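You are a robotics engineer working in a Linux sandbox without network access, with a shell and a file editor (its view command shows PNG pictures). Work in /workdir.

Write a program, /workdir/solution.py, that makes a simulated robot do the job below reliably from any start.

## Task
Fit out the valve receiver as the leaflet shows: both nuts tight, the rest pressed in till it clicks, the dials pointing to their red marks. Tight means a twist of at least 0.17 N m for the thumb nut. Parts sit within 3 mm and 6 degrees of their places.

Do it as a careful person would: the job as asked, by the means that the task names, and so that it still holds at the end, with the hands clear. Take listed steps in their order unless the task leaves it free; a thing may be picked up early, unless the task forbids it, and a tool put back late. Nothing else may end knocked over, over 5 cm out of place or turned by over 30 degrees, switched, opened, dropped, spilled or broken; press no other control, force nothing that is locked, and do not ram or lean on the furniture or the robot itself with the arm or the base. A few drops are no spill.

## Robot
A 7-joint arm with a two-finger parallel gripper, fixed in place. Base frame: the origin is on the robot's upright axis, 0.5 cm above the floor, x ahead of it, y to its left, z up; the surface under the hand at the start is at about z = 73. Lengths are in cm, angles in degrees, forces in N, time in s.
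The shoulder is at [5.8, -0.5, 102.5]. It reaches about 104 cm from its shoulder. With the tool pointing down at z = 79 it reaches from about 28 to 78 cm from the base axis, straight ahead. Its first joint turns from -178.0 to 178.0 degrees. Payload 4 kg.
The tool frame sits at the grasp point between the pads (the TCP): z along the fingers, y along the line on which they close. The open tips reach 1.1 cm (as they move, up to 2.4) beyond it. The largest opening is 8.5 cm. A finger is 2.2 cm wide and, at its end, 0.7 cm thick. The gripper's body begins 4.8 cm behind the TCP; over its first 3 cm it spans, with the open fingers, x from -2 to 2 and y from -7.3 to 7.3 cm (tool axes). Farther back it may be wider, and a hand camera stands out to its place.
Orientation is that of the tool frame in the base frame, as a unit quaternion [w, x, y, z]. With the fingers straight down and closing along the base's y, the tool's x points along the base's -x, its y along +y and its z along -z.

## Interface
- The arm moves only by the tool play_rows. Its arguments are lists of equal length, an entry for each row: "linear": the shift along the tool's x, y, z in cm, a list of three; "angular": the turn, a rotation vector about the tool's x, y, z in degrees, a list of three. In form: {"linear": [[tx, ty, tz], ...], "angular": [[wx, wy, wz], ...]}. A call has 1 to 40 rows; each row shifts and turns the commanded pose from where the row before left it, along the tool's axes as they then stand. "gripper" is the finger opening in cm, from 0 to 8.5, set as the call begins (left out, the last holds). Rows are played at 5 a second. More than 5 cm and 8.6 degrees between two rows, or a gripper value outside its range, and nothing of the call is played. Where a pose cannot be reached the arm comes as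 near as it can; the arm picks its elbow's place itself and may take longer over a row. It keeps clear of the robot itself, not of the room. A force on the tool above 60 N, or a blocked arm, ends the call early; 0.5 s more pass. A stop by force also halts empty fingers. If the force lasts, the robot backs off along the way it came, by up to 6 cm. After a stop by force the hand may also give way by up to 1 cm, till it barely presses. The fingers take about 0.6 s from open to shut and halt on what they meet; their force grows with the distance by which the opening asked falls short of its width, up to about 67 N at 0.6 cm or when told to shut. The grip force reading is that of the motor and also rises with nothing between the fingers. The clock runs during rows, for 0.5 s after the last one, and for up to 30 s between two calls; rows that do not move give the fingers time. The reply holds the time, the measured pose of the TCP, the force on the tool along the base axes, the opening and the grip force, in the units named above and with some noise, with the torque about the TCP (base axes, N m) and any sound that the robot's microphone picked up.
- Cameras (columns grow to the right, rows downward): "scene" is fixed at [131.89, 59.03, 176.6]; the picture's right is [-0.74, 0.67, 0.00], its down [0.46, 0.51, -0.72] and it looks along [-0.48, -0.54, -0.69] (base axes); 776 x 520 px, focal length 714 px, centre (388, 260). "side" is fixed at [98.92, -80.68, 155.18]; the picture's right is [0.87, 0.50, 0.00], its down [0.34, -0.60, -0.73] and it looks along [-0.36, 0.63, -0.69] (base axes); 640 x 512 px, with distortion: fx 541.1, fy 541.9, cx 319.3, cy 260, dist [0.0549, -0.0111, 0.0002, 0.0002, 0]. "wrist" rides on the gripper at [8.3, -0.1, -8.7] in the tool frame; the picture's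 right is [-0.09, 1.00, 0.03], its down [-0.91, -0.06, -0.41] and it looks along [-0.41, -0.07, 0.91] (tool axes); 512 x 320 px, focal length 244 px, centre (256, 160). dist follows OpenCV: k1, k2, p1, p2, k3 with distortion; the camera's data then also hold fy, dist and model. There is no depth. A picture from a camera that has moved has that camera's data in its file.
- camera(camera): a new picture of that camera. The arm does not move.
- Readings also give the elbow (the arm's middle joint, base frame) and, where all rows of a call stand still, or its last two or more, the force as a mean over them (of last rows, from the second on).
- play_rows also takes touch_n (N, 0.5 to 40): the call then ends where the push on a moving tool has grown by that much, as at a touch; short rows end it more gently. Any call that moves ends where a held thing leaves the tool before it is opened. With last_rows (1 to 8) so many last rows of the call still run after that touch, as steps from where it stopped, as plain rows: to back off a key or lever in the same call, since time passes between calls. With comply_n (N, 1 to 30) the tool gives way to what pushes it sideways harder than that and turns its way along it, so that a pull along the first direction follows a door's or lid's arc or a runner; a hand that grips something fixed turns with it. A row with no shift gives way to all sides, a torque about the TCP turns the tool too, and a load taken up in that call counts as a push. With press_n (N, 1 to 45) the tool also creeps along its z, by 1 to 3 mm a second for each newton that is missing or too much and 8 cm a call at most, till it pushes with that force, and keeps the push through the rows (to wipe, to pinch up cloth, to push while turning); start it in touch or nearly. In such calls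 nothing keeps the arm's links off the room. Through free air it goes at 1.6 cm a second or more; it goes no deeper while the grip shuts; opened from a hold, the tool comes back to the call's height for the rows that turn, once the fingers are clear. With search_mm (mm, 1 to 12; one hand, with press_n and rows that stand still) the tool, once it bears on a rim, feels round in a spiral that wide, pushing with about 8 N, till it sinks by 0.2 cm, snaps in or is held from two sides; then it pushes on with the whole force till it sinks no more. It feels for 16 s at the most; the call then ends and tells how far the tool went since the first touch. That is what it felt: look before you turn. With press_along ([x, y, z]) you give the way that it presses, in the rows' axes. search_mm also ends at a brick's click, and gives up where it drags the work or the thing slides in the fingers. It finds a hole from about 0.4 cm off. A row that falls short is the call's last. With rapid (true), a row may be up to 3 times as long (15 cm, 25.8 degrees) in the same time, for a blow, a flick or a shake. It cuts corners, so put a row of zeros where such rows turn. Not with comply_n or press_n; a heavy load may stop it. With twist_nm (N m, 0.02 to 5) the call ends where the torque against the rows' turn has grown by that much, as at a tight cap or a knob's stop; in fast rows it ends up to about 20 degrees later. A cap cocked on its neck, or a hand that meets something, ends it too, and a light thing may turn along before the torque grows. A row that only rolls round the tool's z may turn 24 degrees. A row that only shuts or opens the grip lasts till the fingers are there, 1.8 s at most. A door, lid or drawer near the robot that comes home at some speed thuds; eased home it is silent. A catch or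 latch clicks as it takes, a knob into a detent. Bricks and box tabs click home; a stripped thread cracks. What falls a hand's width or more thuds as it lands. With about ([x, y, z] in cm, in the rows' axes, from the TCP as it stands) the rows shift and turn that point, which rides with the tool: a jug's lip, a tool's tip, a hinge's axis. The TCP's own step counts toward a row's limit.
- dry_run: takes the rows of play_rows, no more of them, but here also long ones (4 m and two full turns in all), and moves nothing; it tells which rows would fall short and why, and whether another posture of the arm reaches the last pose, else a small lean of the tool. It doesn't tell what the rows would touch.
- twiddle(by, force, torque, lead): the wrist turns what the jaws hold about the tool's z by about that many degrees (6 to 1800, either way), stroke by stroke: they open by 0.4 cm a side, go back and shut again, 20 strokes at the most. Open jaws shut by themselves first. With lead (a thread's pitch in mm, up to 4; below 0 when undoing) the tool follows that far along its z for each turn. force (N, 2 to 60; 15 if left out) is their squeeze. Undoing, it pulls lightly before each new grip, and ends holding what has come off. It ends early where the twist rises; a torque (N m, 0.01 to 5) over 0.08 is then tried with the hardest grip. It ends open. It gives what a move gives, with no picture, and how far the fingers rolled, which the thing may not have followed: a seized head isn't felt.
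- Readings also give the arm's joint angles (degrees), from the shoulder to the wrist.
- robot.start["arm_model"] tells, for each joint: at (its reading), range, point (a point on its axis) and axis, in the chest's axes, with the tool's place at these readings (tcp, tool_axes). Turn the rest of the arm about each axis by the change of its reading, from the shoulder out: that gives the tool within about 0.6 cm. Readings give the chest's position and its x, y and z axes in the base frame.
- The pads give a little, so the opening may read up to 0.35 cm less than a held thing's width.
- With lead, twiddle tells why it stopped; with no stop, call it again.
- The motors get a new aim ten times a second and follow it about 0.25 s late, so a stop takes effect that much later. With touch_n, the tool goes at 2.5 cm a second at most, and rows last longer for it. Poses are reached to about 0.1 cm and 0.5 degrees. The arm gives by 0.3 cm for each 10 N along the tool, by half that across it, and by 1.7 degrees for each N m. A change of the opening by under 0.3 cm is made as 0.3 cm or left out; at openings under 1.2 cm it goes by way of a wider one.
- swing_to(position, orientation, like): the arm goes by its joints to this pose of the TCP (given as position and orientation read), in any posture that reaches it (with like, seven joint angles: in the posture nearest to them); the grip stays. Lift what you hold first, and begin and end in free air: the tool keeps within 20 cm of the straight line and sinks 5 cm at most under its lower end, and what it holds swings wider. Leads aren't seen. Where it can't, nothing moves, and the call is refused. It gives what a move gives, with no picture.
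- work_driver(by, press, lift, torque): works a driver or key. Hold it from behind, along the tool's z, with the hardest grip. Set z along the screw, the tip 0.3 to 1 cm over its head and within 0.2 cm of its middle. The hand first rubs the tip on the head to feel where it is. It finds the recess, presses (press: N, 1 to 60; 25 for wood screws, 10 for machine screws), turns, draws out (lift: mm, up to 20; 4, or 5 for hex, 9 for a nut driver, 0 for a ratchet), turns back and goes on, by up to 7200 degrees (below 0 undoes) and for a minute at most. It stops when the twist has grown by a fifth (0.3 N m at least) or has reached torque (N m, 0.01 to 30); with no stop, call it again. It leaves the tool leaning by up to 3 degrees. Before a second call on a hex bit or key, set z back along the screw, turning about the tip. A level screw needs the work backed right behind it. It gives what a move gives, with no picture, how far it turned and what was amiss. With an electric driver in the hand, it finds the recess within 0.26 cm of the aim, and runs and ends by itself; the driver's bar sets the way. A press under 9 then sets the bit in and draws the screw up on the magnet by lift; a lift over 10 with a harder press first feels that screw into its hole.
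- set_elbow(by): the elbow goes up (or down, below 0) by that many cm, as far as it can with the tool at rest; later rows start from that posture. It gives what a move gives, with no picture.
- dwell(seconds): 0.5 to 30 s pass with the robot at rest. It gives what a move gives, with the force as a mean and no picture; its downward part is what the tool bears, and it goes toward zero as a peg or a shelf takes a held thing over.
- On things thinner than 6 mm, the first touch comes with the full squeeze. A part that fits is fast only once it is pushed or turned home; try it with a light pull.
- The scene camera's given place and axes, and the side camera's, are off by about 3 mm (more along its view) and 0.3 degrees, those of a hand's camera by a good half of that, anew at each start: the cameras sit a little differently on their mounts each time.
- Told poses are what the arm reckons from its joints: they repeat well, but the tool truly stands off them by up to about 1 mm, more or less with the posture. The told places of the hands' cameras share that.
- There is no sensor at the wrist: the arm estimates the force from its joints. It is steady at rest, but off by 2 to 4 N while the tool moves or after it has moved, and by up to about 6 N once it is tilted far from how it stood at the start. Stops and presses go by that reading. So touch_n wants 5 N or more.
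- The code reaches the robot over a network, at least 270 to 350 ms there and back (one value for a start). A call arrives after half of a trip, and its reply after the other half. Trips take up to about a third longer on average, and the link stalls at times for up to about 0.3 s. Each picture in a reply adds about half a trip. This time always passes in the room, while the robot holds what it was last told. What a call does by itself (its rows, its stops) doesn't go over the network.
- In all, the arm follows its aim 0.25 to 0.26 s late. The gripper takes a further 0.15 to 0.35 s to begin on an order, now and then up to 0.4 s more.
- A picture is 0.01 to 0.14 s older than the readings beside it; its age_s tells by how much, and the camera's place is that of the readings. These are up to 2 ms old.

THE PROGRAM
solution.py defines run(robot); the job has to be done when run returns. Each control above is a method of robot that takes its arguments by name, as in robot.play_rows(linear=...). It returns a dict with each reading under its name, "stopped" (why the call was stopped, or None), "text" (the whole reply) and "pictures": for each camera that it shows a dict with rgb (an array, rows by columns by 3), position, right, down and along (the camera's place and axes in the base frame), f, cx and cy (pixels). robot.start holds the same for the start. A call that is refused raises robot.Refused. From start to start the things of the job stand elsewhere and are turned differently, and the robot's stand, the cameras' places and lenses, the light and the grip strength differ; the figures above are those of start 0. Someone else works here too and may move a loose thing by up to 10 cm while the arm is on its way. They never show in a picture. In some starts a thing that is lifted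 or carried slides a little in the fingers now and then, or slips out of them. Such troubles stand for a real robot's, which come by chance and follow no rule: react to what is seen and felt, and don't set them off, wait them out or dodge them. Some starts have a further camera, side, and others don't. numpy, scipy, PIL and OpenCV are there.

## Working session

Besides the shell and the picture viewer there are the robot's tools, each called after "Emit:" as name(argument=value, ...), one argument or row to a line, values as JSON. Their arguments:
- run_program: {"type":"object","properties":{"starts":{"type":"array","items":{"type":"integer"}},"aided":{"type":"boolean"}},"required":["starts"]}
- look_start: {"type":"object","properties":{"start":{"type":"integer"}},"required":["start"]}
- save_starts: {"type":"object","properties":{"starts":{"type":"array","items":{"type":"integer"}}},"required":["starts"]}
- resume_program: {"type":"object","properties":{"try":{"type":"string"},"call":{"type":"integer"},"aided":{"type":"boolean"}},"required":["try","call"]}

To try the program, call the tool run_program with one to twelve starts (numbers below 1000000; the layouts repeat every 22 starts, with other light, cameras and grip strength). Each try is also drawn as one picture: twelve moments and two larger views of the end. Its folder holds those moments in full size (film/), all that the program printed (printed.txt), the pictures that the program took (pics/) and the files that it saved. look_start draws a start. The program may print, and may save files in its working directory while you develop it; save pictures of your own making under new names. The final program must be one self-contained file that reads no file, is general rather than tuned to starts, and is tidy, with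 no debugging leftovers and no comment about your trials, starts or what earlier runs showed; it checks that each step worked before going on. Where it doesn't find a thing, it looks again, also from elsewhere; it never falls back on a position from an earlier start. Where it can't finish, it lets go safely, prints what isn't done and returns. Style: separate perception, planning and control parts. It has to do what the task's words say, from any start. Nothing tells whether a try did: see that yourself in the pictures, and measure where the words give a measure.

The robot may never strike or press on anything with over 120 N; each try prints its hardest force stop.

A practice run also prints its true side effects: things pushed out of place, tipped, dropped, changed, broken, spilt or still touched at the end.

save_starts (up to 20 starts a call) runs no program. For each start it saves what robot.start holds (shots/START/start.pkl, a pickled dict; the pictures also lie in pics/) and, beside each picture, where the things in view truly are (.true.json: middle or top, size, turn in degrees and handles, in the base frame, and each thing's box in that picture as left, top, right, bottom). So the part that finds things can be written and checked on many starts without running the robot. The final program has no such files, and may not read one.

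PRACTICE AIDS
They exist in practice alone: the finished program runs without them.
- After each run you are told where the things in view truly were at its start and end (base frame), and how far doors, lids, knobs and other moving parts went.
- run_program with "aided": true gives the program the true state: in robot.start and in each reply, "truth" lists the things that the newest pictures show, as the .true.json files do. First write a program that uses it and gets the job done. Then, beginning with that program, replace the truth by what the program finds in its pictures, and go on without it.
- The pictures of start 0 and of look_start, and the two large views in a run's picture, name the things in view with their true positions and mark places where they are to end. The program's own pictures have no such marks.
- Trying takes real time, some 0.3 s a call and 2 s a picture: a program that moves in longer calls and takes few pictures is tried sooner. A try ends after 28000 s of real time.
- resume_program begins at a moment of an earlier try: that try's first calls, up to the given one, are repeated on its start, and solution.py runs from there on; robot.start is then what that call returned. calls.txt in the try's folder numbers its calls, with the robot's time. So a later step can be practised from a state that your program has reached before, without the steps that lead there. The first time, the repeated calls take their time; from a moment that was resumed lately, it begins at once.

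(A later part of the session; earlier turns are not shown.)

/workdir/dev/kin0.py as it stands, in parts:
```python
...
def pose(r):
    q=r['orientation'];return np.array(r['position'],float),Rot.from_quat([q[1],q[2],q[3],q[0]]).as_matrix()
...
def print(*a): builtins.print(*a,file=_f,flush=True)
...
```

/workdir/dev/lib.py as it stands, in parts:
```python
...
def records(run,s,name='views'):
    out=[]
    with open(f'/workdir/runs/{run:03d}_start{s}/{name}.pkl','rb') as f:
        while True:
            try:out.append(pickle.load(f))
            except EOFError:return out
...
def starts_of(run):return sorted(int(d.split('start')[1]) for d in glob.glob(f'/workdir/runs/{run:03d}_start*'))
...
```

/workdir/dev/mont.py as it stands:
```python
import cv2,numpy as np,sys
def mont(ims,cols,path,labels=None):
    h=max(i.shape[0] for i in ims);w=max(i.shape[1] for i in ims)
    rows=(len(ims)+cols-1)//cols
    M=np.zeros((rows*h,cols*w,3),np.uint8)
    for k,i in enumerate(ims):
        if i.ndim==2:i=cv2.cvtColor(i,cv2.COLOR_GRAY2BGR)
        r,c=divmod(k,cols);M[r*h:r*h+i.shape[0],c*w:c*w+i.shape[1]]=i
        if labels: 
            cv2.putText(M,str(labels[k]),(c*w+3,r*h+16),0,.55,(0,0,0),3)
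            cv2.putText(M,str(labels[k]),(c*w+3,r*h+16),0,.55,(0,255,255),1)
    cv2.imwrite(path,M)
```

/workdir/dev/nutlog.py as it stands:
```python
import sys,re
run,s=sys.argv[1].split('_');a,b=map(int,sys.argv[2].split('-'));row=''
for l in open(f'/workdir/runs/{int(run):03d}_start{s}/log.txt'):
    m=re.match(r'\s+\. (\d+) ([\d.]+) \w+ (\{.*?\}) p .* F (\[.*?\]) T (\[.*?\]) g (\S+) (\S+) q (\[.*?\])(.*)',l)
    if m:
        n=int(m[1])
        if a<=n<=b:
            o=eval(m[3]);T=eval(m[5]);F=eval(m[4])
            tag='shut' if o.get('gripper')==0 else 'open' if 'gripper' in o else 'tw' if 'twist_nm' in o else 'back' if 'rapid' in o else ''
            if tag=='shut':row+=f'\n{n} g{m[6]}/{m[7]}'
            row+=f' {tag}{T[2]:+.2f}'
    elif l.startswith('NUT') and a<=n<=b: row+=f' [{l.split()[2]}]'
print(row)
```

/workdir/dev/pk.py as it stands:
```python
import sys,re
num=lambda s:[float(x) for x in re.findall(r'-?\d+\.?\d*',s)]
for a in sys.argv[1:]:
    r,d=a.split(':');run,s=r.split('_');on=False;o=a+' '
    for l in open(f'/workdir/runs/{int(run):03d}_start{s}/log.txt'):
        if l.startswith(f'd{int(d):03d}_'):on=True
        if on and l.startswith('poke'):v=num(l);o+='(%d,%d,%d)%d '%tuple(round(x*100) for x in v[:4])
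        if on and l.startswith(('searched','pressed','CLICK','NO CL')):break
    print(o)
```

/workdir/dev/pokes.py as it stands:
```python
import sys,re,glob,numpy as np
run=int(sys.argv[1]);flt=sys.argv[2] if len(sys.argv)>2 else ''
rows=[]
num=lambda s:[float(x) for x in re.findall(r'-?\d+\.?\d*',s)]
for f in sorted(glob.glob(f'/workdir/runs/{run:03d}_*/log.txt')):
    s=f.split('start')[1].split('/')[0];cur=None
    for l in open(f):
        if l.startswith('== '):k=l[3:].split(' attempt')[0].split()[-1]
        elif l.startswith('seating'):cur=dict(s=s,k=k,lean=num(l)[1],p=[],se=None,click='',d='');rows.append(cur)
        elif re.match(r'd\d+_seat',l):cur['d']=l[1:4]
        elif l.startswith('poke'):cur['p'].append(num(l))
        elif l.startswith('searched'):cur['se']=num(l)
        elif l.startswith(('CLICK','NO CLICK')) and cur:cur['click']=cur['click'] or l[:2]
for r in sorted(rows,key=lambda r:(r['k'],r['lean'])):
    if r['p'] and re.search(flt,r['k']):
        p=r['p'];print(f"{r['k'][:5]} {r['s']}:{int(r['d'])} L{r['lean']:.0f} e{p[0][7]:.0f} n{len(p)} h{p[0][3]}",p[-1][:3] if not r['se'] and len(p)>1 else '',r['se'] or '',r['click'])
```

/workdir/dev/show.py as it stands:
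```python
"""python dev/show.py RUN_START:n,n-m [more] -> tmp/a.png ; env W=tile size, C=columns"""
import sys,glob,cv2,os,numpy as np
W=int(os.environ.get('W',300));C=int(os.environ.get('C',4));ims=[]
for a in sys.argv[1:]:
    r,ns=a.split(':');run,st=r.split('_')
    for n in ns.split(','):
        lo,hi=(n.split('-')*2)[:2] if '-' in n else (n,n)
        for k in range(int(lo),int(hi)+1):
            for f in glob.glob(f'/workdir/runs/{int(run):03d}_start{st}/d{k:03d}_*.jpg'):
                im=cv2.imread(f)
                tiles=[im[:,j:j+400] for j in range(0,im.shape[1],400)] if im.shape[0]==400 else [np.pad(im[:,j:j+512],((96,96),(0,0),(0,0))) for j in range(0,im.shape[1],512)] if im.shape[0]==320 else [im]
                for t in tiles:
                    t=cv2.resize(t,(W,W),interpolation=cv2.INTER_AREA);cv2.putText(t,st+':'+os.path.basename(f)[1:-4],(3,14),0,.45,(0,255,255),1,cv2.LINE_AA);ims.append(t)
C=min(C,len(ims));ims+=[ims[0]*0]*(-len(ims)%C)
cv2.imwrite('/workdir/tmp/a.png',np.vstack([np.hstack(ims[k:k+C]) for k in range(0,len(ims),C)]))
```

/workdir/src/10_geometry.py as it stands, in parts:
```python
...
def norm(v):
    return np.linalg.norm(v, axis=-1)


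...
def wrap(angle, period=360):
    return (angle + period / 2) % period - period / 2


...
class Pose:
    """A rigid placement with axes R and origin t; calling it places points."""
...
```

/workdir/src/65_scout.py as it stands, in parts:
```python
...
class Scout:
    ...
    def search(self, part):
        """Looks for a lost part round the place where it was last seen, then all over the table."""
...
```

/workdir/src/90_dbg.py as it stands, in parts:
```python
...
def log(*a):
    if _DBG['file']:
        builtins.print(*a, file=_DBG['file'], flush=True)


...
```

```bash
cd /workdir/dev && sed -n 85,120p lib.py; cat > t1.py <<'E'
from lib import *
import re
R=records(10,16)
r=R[93];print(r['name']);print([t for t in r['truth'] if 'gold' in t['name'] or 'cabinet' in t['name']])
num=lambda s:[float(x) for x in re.findall(r'-?\d+\.?\d*',s)]
out=[]
for s in starts_of(10):
    R=records(10,s);L=open(f'/workdir/runs/010_start{s}/log.txt').read()
    for r in R:
        if 'stuck' in r['name'] and 'valve' in r['name']:
            P=[p and Pose(*p) for p in r['state']['poses']];pose=P[3+r['part']];k=r['state']['scale'];mid=pose(Z*3.225*k)
            t=min((t for t in r['truth'] if 'valve' in t['name']),key=lambda t:norm(t['centre']-mid));c=[t for t in r['truth'] if 'cabinet' in t['name']]
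            i=L.index(r['name']);seg=L[i:i+30000];m=re.search(r'\n(searched.*|pressed|CLICK)',seg);seg=seg[:m.end()]
            hs=[num(l)[3] for l in L[i-200:i+m.end()].split('\n') if l.startswith('poke')]
            h=num(m[1])[2] if 'sear' in m[1] else 0
            if c:out.append((round(wrap(t['yaw']-c[0]['yaw'],90)),s,int(r['name'][1:4]),t['tilt'],h<.66,round(np.median(hs)-min(hs),2)))
import itertools
for k,g in itertools.groupby(sorted(out),key=lambda o:o[0]):print(k,' '.join(f"{o[1]}:{o[2]}{'+' if o[4] else 'x'}{o[5]}" for o in g))
E
python t1.py
```

```text
            try:out.append(pickle.load(f))
            except EOFError:return out
def rec(run,s,n):
    r=[r for r in records(run,s) if r['name'].startswith(f'd{n:03d}')][0];B=bench_of(r['state'])
    return B,(B.parts[r['part']] if r['part'] is not None else None),[unplain(v) for v in r['views']],r
def starts_of(run):return sorted(int(d.split('start')[1]) for d in glob.glob(f'/workdir/runs/{run:03d}_start*'))
def sheet(ims,C=6,path='/workdir/tmp/a.png'):
    ims=list(ims);C=min(C,len(ims));ims+=[ims[0]*0]*(-len(ims)%C)
    cv2.imwrite(path,np.vstack([np.hstack(ims[k:k+C]) for k in range(0,len(ims),C)]))
def tag(im,text):
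    cv2.putText(im,text,(3,14),0,.45,(0,255,255),1,cv2.LINE_AA);return im
def key_of(kind):return {'orange coil':'orange','green coil':'green','pilot light':'pilot','thumb nut':'nut'}.get(kind.name,kind.name)
d094_stuck_goldvalve
[{'name': 'receiver cabinet', 'centre': [73.2, -14.1, 76.9], 'size': [27.8, 14.8, 6.9], 'yaw': 163.0, 'tilt': 2, 'foot_top_z': [72.9, 80.9]}, {'name': 'gold valve', 'centre': [72.2, -18.4, 83.7], 'size': [3.3, 3.3, 7.9], 'yaw': -111.0, 'tilt': 3, 'foot_top_z': [79.7, 87.7]}]
-44 15:148x0.02 15:151x0.02 15:154x0.03
-43 15:157x0.02
-42 16:198x0.02 16:219x0.01 16:222x0.02
-41 16:189x0.02 16:192x0.03 16:195x0.01 16:225x0.03 16:228x0.02
-37 15:133x0.02
-36 15:139x0.02
-35 15:136x0.02 15:142x0.02
-31 6:158x0.03
-29 6:161x0.02 6:164x0.03
-27 6:167x0.02 16:130x0.03
-26 16:124x0.02 16:127x0.02 16:133x0.03
-15 16:168x0.01
-13 16:165x0.04
-12 16:162x0.02
-11 16:159x0.03
-10 16:103x0.02
-8 16:100x0.04
-7 16:204x0.12
-6 15:126+0.03 16:207x0.03
-5 16:97x0.05 16:210x0.03
-4 15:123x0.18 16:94x0.02 16:213x0.03
-3 1:317+0.03
-2 4:111+0.04 4:128+0.05 14:116+0.03 16:149+0.02
-1 0:154+0.17 1:310+0.05 2:180+0.1 4:125x0.18 6:121+0.04 13:99+0.05 13:106+0.17 14:102+0.08 16:139+0.08 29:114+0.04 31:95+0.23 31:115+0.28
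0 0:164+0.18 1:300+0.28 2:167+0.29 4:118+0.09 13:113x0.22 14:109+0.22 15:178+0.26 16:152+0.22 16:294+0.19 29:104+0.3 31:105+0.06
1 3:118+0.48 6:173+0.03 15:116+0.24 16:279x0.03 29:124+0.05
2 3:101+0.06 6:96+0.04 6:176+0.02 16:282x0.02
3 3:111+0.09 13:116+0.04 16:285x0.04 16:288x0.03
6 6:128x0.15
7 6:131x0.23
8 6:134x0.15
10 6:137x0.04
13 6:146x0.02 6:149x0.02 6:152x0.05
14 6:143x0.03 16:234x0.04 16:237x0.02 16:240x0.02
15 16:243x0.02
26 16:109x0.02 16:112x0.02
27 16:115x0.02 16:118x0.02
33 16:249x0.01 16:252x0.02
34 16:255x0.02
35 16:258x0.03
41 15:172x0.02
42 15:166x0.01 15:169x0.02 16:267x0.03 16:270x0.02 16:273x0.02
43 16:177x0.03 16:180x0.02 16:183x0.02
44 15:163x0.03 16:174x0.03 16:264x0.03
```

```bash
cd /workdir
python dev/brief.py 10_1 'pilot|cond' | cut -c1-260 | head -9;  python dev/brief.py 10_2 'dial|cond' | cut -c1-300 | head -12; python dev/show.py 10_1:36-41,88-94
```

```text
condenser#1 c403 t936: d028 q0.83; relay 4.6/0; L0.4;
condenser#2 c425 t1001: d031 q0.99; direct 3.0/45; L0.5; REFUSED;
condenser#3 c452 t1063: d034 q0.95; direct 3.0/45; S2.4/44; REFUSED; SLID; S2.6/33; P25(h-0.02 [-0.2 0.08 0.]); se[0.01 -0.67 0.07]; no[0.05 0.74 -0.04]; S4.5/34; P25(h-0.11 [0.2 0.08 0.]); se[0.38 -0.62 0.01]; no[-0.45 0.74 -0.07]; S6.1/33; P25(h-0.16 [0.2 0.
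condenser#1 c695 t1619: d051 q0.82; makeshift 5.6/28; SLID; L0.2;
condenser#2 c720 t1695: d054 q0.98; direct 2.9/47; S2.4/44; P12(h-0.06 [-0.2 0. 0.]); CLICK40; d060
condenser#4 c778 t1823: d061 q0.92; relay 4.4/0; L0.1;
condenser#5 c801 t1883: d064 q1.09; direct 3.7/45; S2.9/46; P2(h0.06 [-0.12 0. 0.]); CLICK40; d070
pilot light#1 c939 t2179: d087 q0.87; relay 5.3/24; L0.1;
pilot light#2 c962 t2239: d090 q0.96; direct 2.3/54; S1.3/34; P25(h-0.09 [0.15 0. 0.]); se[0.05 -0.18 0.69]; S1.2/32; P25(h0.01 [-0.12 0. 0.]); se[0.38 -0.16 0.7]; S2.2/36; CAB(-0.2 0.2 -0.0 -3.2 s0.42); P25(h-0.01 [0.12 0. 0.]); se[-0.19 0.03 0.73]; S2.7/37; 
condenser#1 c661 t1352: d031 q0.36; direct 0.5/7; TROUBLE it has moved;
condenser#2 c673 t1387: d033 q0.82; makeshift 5.7/14; TROUBLE the fingers did not get hold of it;
condenser#3 c689 t1424: d035 q0.81; makeshift 5.8/28; L0.3;
condenser#1 c712 t1489: d038 q0.82; direct 2.9/45; S2.5/48; REFUSED; P4(h0.01 [-0.2 0. 0.]); CLICK30; d044
condenser#4 c753 t1575: CAB(0.0 0.4 -0.1 -0.5 s0.38); d045 q0.88; direct 2.7/45; S2.1/47; TROUBLE it slipped out of the fingers;
condenser#5 c772 t1628: d048s q0.86; d049 q0.75; relay 4.0/0; L0.0; WANTED;
condenser#6 c797 t1694: d052s q0.87; d053 q0.91; direct 4.2/12; S5.0/77; TROUBLE it slipped out of the fingers;
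condenser#7 c823 t1752: d056s q0.53; CAB(0.1 -0.6 0.0 0.4 s0.38); d057 q0.86; anyhow 2.4/14; L0.0 anyhow;
condenser#8 c846 t1806: d060 q0.64; makeshift 7.7/28; L1.8;
condenser#9 c866 t1853: d063 q0.87; relay 3.9/0; L0.0;
condenser#10 c889 t1910: d066 q0.60; direct 2.9/55; SLID; S2.2/40; P1; no[-0.13 -0.16 -0.69]; d072
condenser#11 c928 t1999: d073 q0.80; direct 0.1/0; S0.8/1; WANTED; TROUBLE it slipped out of the fingers;
```

View /workdir/tmp/a.png

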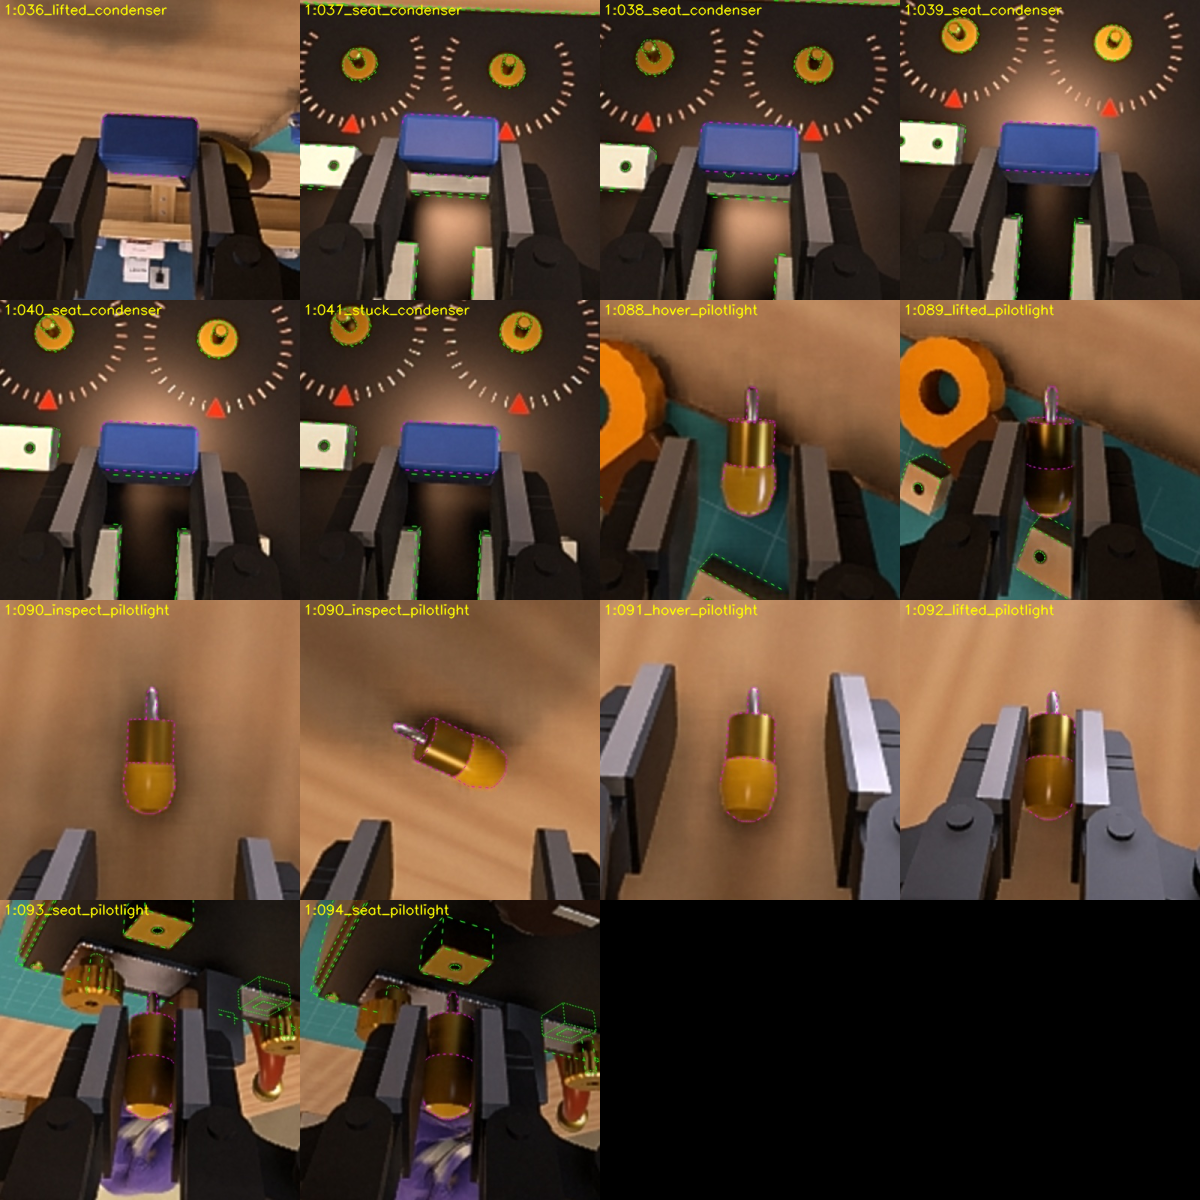

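```bash
cd /workdir && python dev/pk.py 10_1:94 10_1:97 10_1:109 10_13:74 10_2:99 10_2:114 10_3:87; grep -h "^d09[4-8]" runs/010_start1/log.txt; python dev/brief.py 10_2 'dial' | cut -c1-400; python dev/show.py 10_1:95,98,110,153 10_2:86-90,99-100 10_13:75
```

```text
10_1:94 (0,0,0)-9 (12,0,0)0 (23,0,0)2 (-10,0,0)-7 (8,-8,0)2 (8,8,0)0 (35,0,0)0 (-23,0,0)2 (18,-10,0)1 (18,10,0)1 (-3,-10,0)-6 (-3,10,0)-8 (48,0,0)3 (-35,0,0)2 (28,-8,0)2 (28,8,0)3 (-15,-8,0)3 (-15,8,0)3 (8,-18,0)4 (8,18,0)-11 (3,0,0)-8 (-48,0,0)5 (40,-8,0)4 (40,8,0)2 (15,0,0)2 
10_1:97 (0,0,0)1 (-12,0,0)4 (10,0,0)2 (-23,0,0)5 (20,0,0)3 (-5,-8,0)2 (-5,8,0)-3 (8,-10,0)5 (8,10,0)2 (-35,0,0)3 (33,0,0)3 (-15,-10,0)3 (-15,10,0)7 (-3,-18,0)2 (-3,18,0)5 (-48,0,0)4 (18,-10,0)5 (18,10,0)1 (45,0,0)2 (-28,-8,0)2 (-28,8,0)5 (0,0,0)-9 (28,-8,0)3 (28,8,0)2 (-12,0,0)-8 
10_1:109 (0,0,0)-1 (12,0,0)-4 (-12,0,0)8 (3,-8,0)7 (23,0,0)9 (3,8,0)9 (-23,0,0)7 (-8,-8,0)-3 (-8,8,0)7 (35,0,0)9 (-35,0,0)10 (12,-10,0)8 (12,10,0)9 (-18,-10,0)8 (-18,10,0)7 (0,-18,0)8 (0,18,0)7 (48,0,0)9 (-48,0,0)10 (25,-8,0)-2 (25,8,0)7 (10,0,0)-2 (-28,-8,0)7 (-28,8,0)6 (-10,-18,0)8 
10_13:74 (0,0,0)9 (-12,0,0)12 (-23,0,0)12 (10,0,0)11 (-8,-8,0)13 (-8,8,0)-12 (-33,0,0)11 (-18,-10,0)10 (-18,10,0)11 (23,0,0)13 (-45,0,0)12 (3,-10,0)-12 (3,10,0)-18 (-28,-10,0)8 (-28,10,0)11 (35,0,0)12 (-8,-18,0)10 (-8,18,0)8 (15,-8,0)7 (15,8,0)-14 (-38,-8,0)9 (-38,8,0)10 (-3,0,0)7 (48,0,0)7 (-15,0,0)7 
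10_2:99 (0,0,0)29 (-12,0,0)34 (-23,0,0)34 (10,0,0)32 (-8,-8,0)33 (-8,8,0)34 (-35,0,0)34 (23,0,0)34 (3,-10,0)33 (3,10,0)33 (-18,-10,0)34 (-18,10,0)32 (-48,0,0)32 (35,0,0)33 (-28,-8,0)33 (-28,8,0)31 (15,-8,0)36 (15,8,0)34 (-8,-18,0)32 (-8,18,0)35 (-3,0,0)32 (48,0,0)31 (-40,-8,0)33 (-40,8,0)36 (-15,0,0)31 
10_2:114 (0,0,0)10 (-12,0,0)10 (10,0,0)8 (-23,0,0)11 (-5,-8,0)9 (-5,8,0)10 (20,0,0)10 (5,-10,0)9 (5,10,0)10 (-35,0,0)13 (33,0,0)11 (-15,-10,0)12 (-15,10,0)14 (15,-10,0)11 (15,10,0)13 (-48,0,0)17 (-5,-18,0)13 (-5,18,0)15 (45,0,0)12 (-28,-8,0)15 (-28,8,0)18 (25,-8,0)13 (25,8,0)13 (0,0,0)16 (-12,0,0)14 
10_3:87 (0,0,0)-6 (15,0,0)6 (25,0,0)6 (8,-5,0)6 (35,0,0)6 (10,8,0)-4 (20,-8,0)6 (-10,0,0)4 (15,0,-10)5 (15,0,10)5 (23,8,0)7 (48,0,0)6 (5,0,-8)-3 (5,0,8)5 (28,0,-10)3 (28,0,10)5 (-23,0,0)4 (12,-15,0)4 (30,-10,0)5 (0,10,0)3 (-3,-10,0)-9 (15,15,0)0 (33,10,0)5 (-5,0,-10)3 (-5,0,10)3 
d094_seat_pilotlight q 0.14 true-est [ 0.02 -0.01  0.03] tilt 0/1 yaw -8.0/-158
d095_stuck_pilotlight q 0.12 true-est [ 0.02 -0.01 -0.02] tilt 2/0 yaw -8.0/-158
d096_seat_pilotlight q 0.23 true-est [ 0.03 -0.05  0.05] tilt 5/4 yaw -70.0/142
d097_seat_pilotlight q 0.17 true-est [-0.03 -0.11 -0.  ] tilt 2/1 yaw -69.0/143
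d098_stuck_pilotlight q -0.05 true-est [ 0.05 -0.13 -0.03] tilt 2/1 yaw -70.0/142
dial#1 c1063 t2259: d082 q1.12; direct 0.1/0; S0.1/1; P9(h0.12 [0.05 0.1 0.]); no[-0.02 0.04 0.37]; d089
dial#2 c1116 t2385: d090 q0.83; !in seat [-0.01 -0.03 0.45]; CLICK30; CAB(-0.0 0.4 -0.0 -0.9 s0.43); d092
dial#3 c1138 t2426: !dial error -12.8;
dial#1 c1156 t2459: d095 q1.14; direct 0.1/0; S0.1/1; P25(h0.29 [-0.15 0. 0.]); se[-0.15 0.07 1.47]; S1.9/2; P25(h0.32 [-0.15 0. 0.]); se[-0.08 -0.01 1.43]; S3.9/3; P25(h0.28 [-0.15 0. 0.]); se[0.45 -0.57 1.36]; S4.7/7; CAB(0.0 0.4 -0.0 -0.8 s0.47); P25(h0.33 [0. 0. 0.]); se[0.45 -0.06 1.45]; L0.0;
dial#2 c1423 t3123: d110 q1.02; direct 0.1/0; S0.1/3; P25(h0.10 [-0.12 0. 0.]); se[-0.14 -0.03 1.28]; S1.9/6; P25(h0.15 [0.03 0. 0.]); se[-0.08 -0.01 1.34]; S3.9/4; P5(h0.16 [-0.05 -0.08 0.]); CLICK30; d122
dial#3 c1586 t3518: !dial error 1.8;
dial#4 c1594 t3534: !dial error -11.7;
dial#5 c1614 t3584: !dial error -11.6;
dial#6 c1632 t3626: !dial error -9.7;
dial#7 c1650 t3658: !dial error -7.3;
dial#8 c1668 t3696: !dial error -5.8;
dial#9 c1686 t3739: !dial error -4.6;
dial#10 c1704 t3778: !dial error -3.4;
dial#11 c1722 t3819: !dial error -0.1;
```

View /workdir/tmp/a.png

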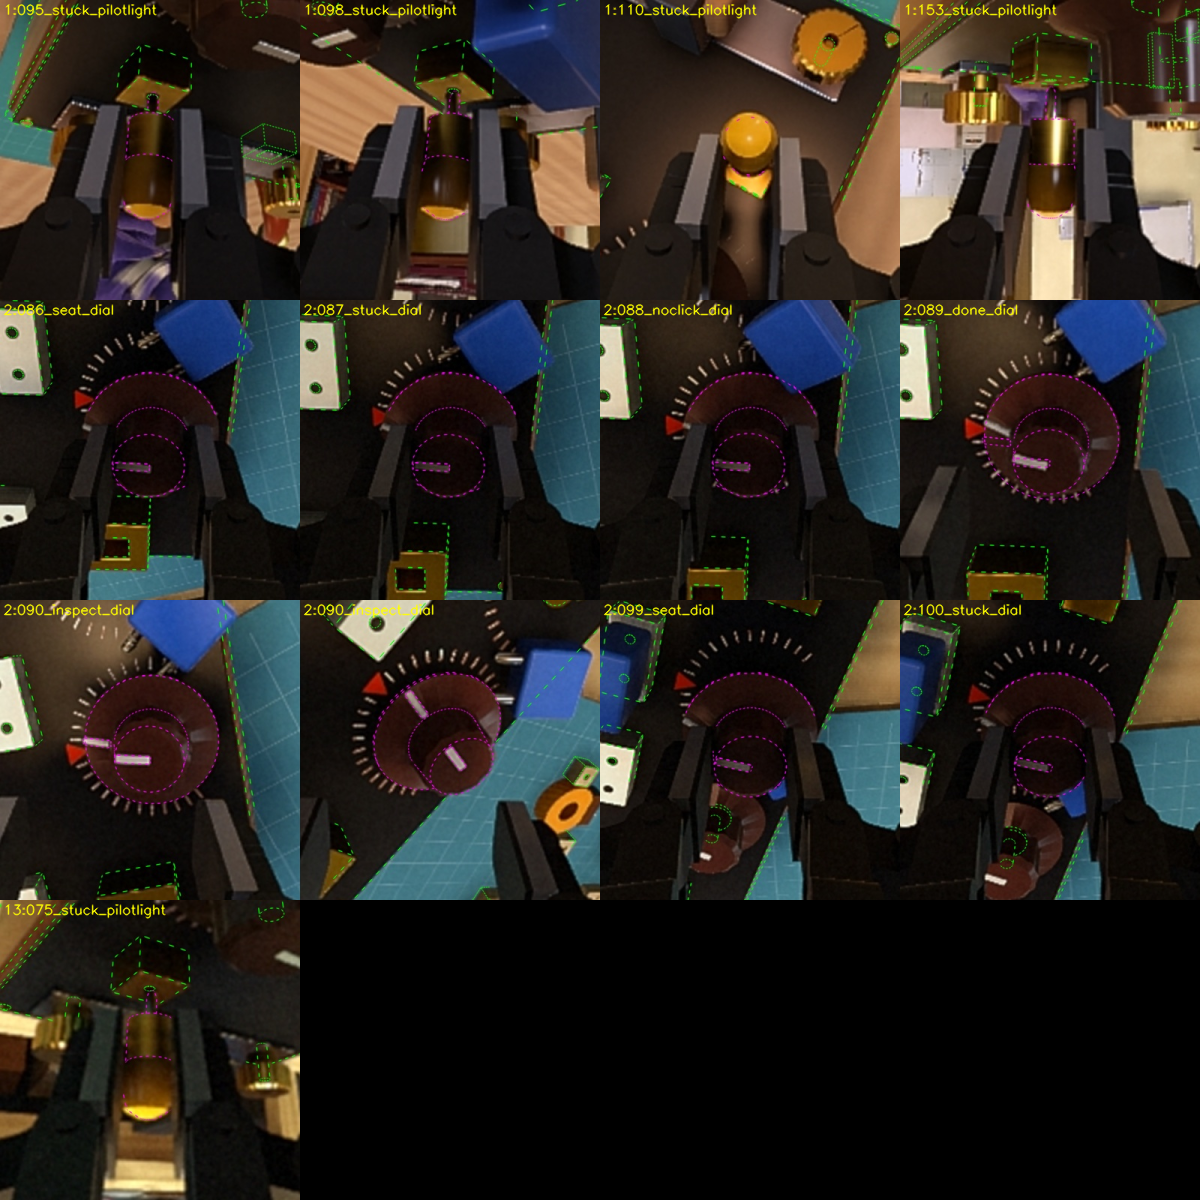

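```bash
cd /workdir && ls && wc -l src/*.py
```

```text
dev
pics
runs
shots
solution.py
src
start0
tmp
   296 src/10_geometry.py
   233 src/20_models.py
   327 src/30_vision.py
   504 src/40_perception.py
   161 src/50_space.py
   316 src/55_transfers.py
    17 src/58_groping.py
   190 src/60_control.py
   118 src/65_scout.py
   302 src/70_job.py
   109 src/90_dbg.py
  2573 total
```

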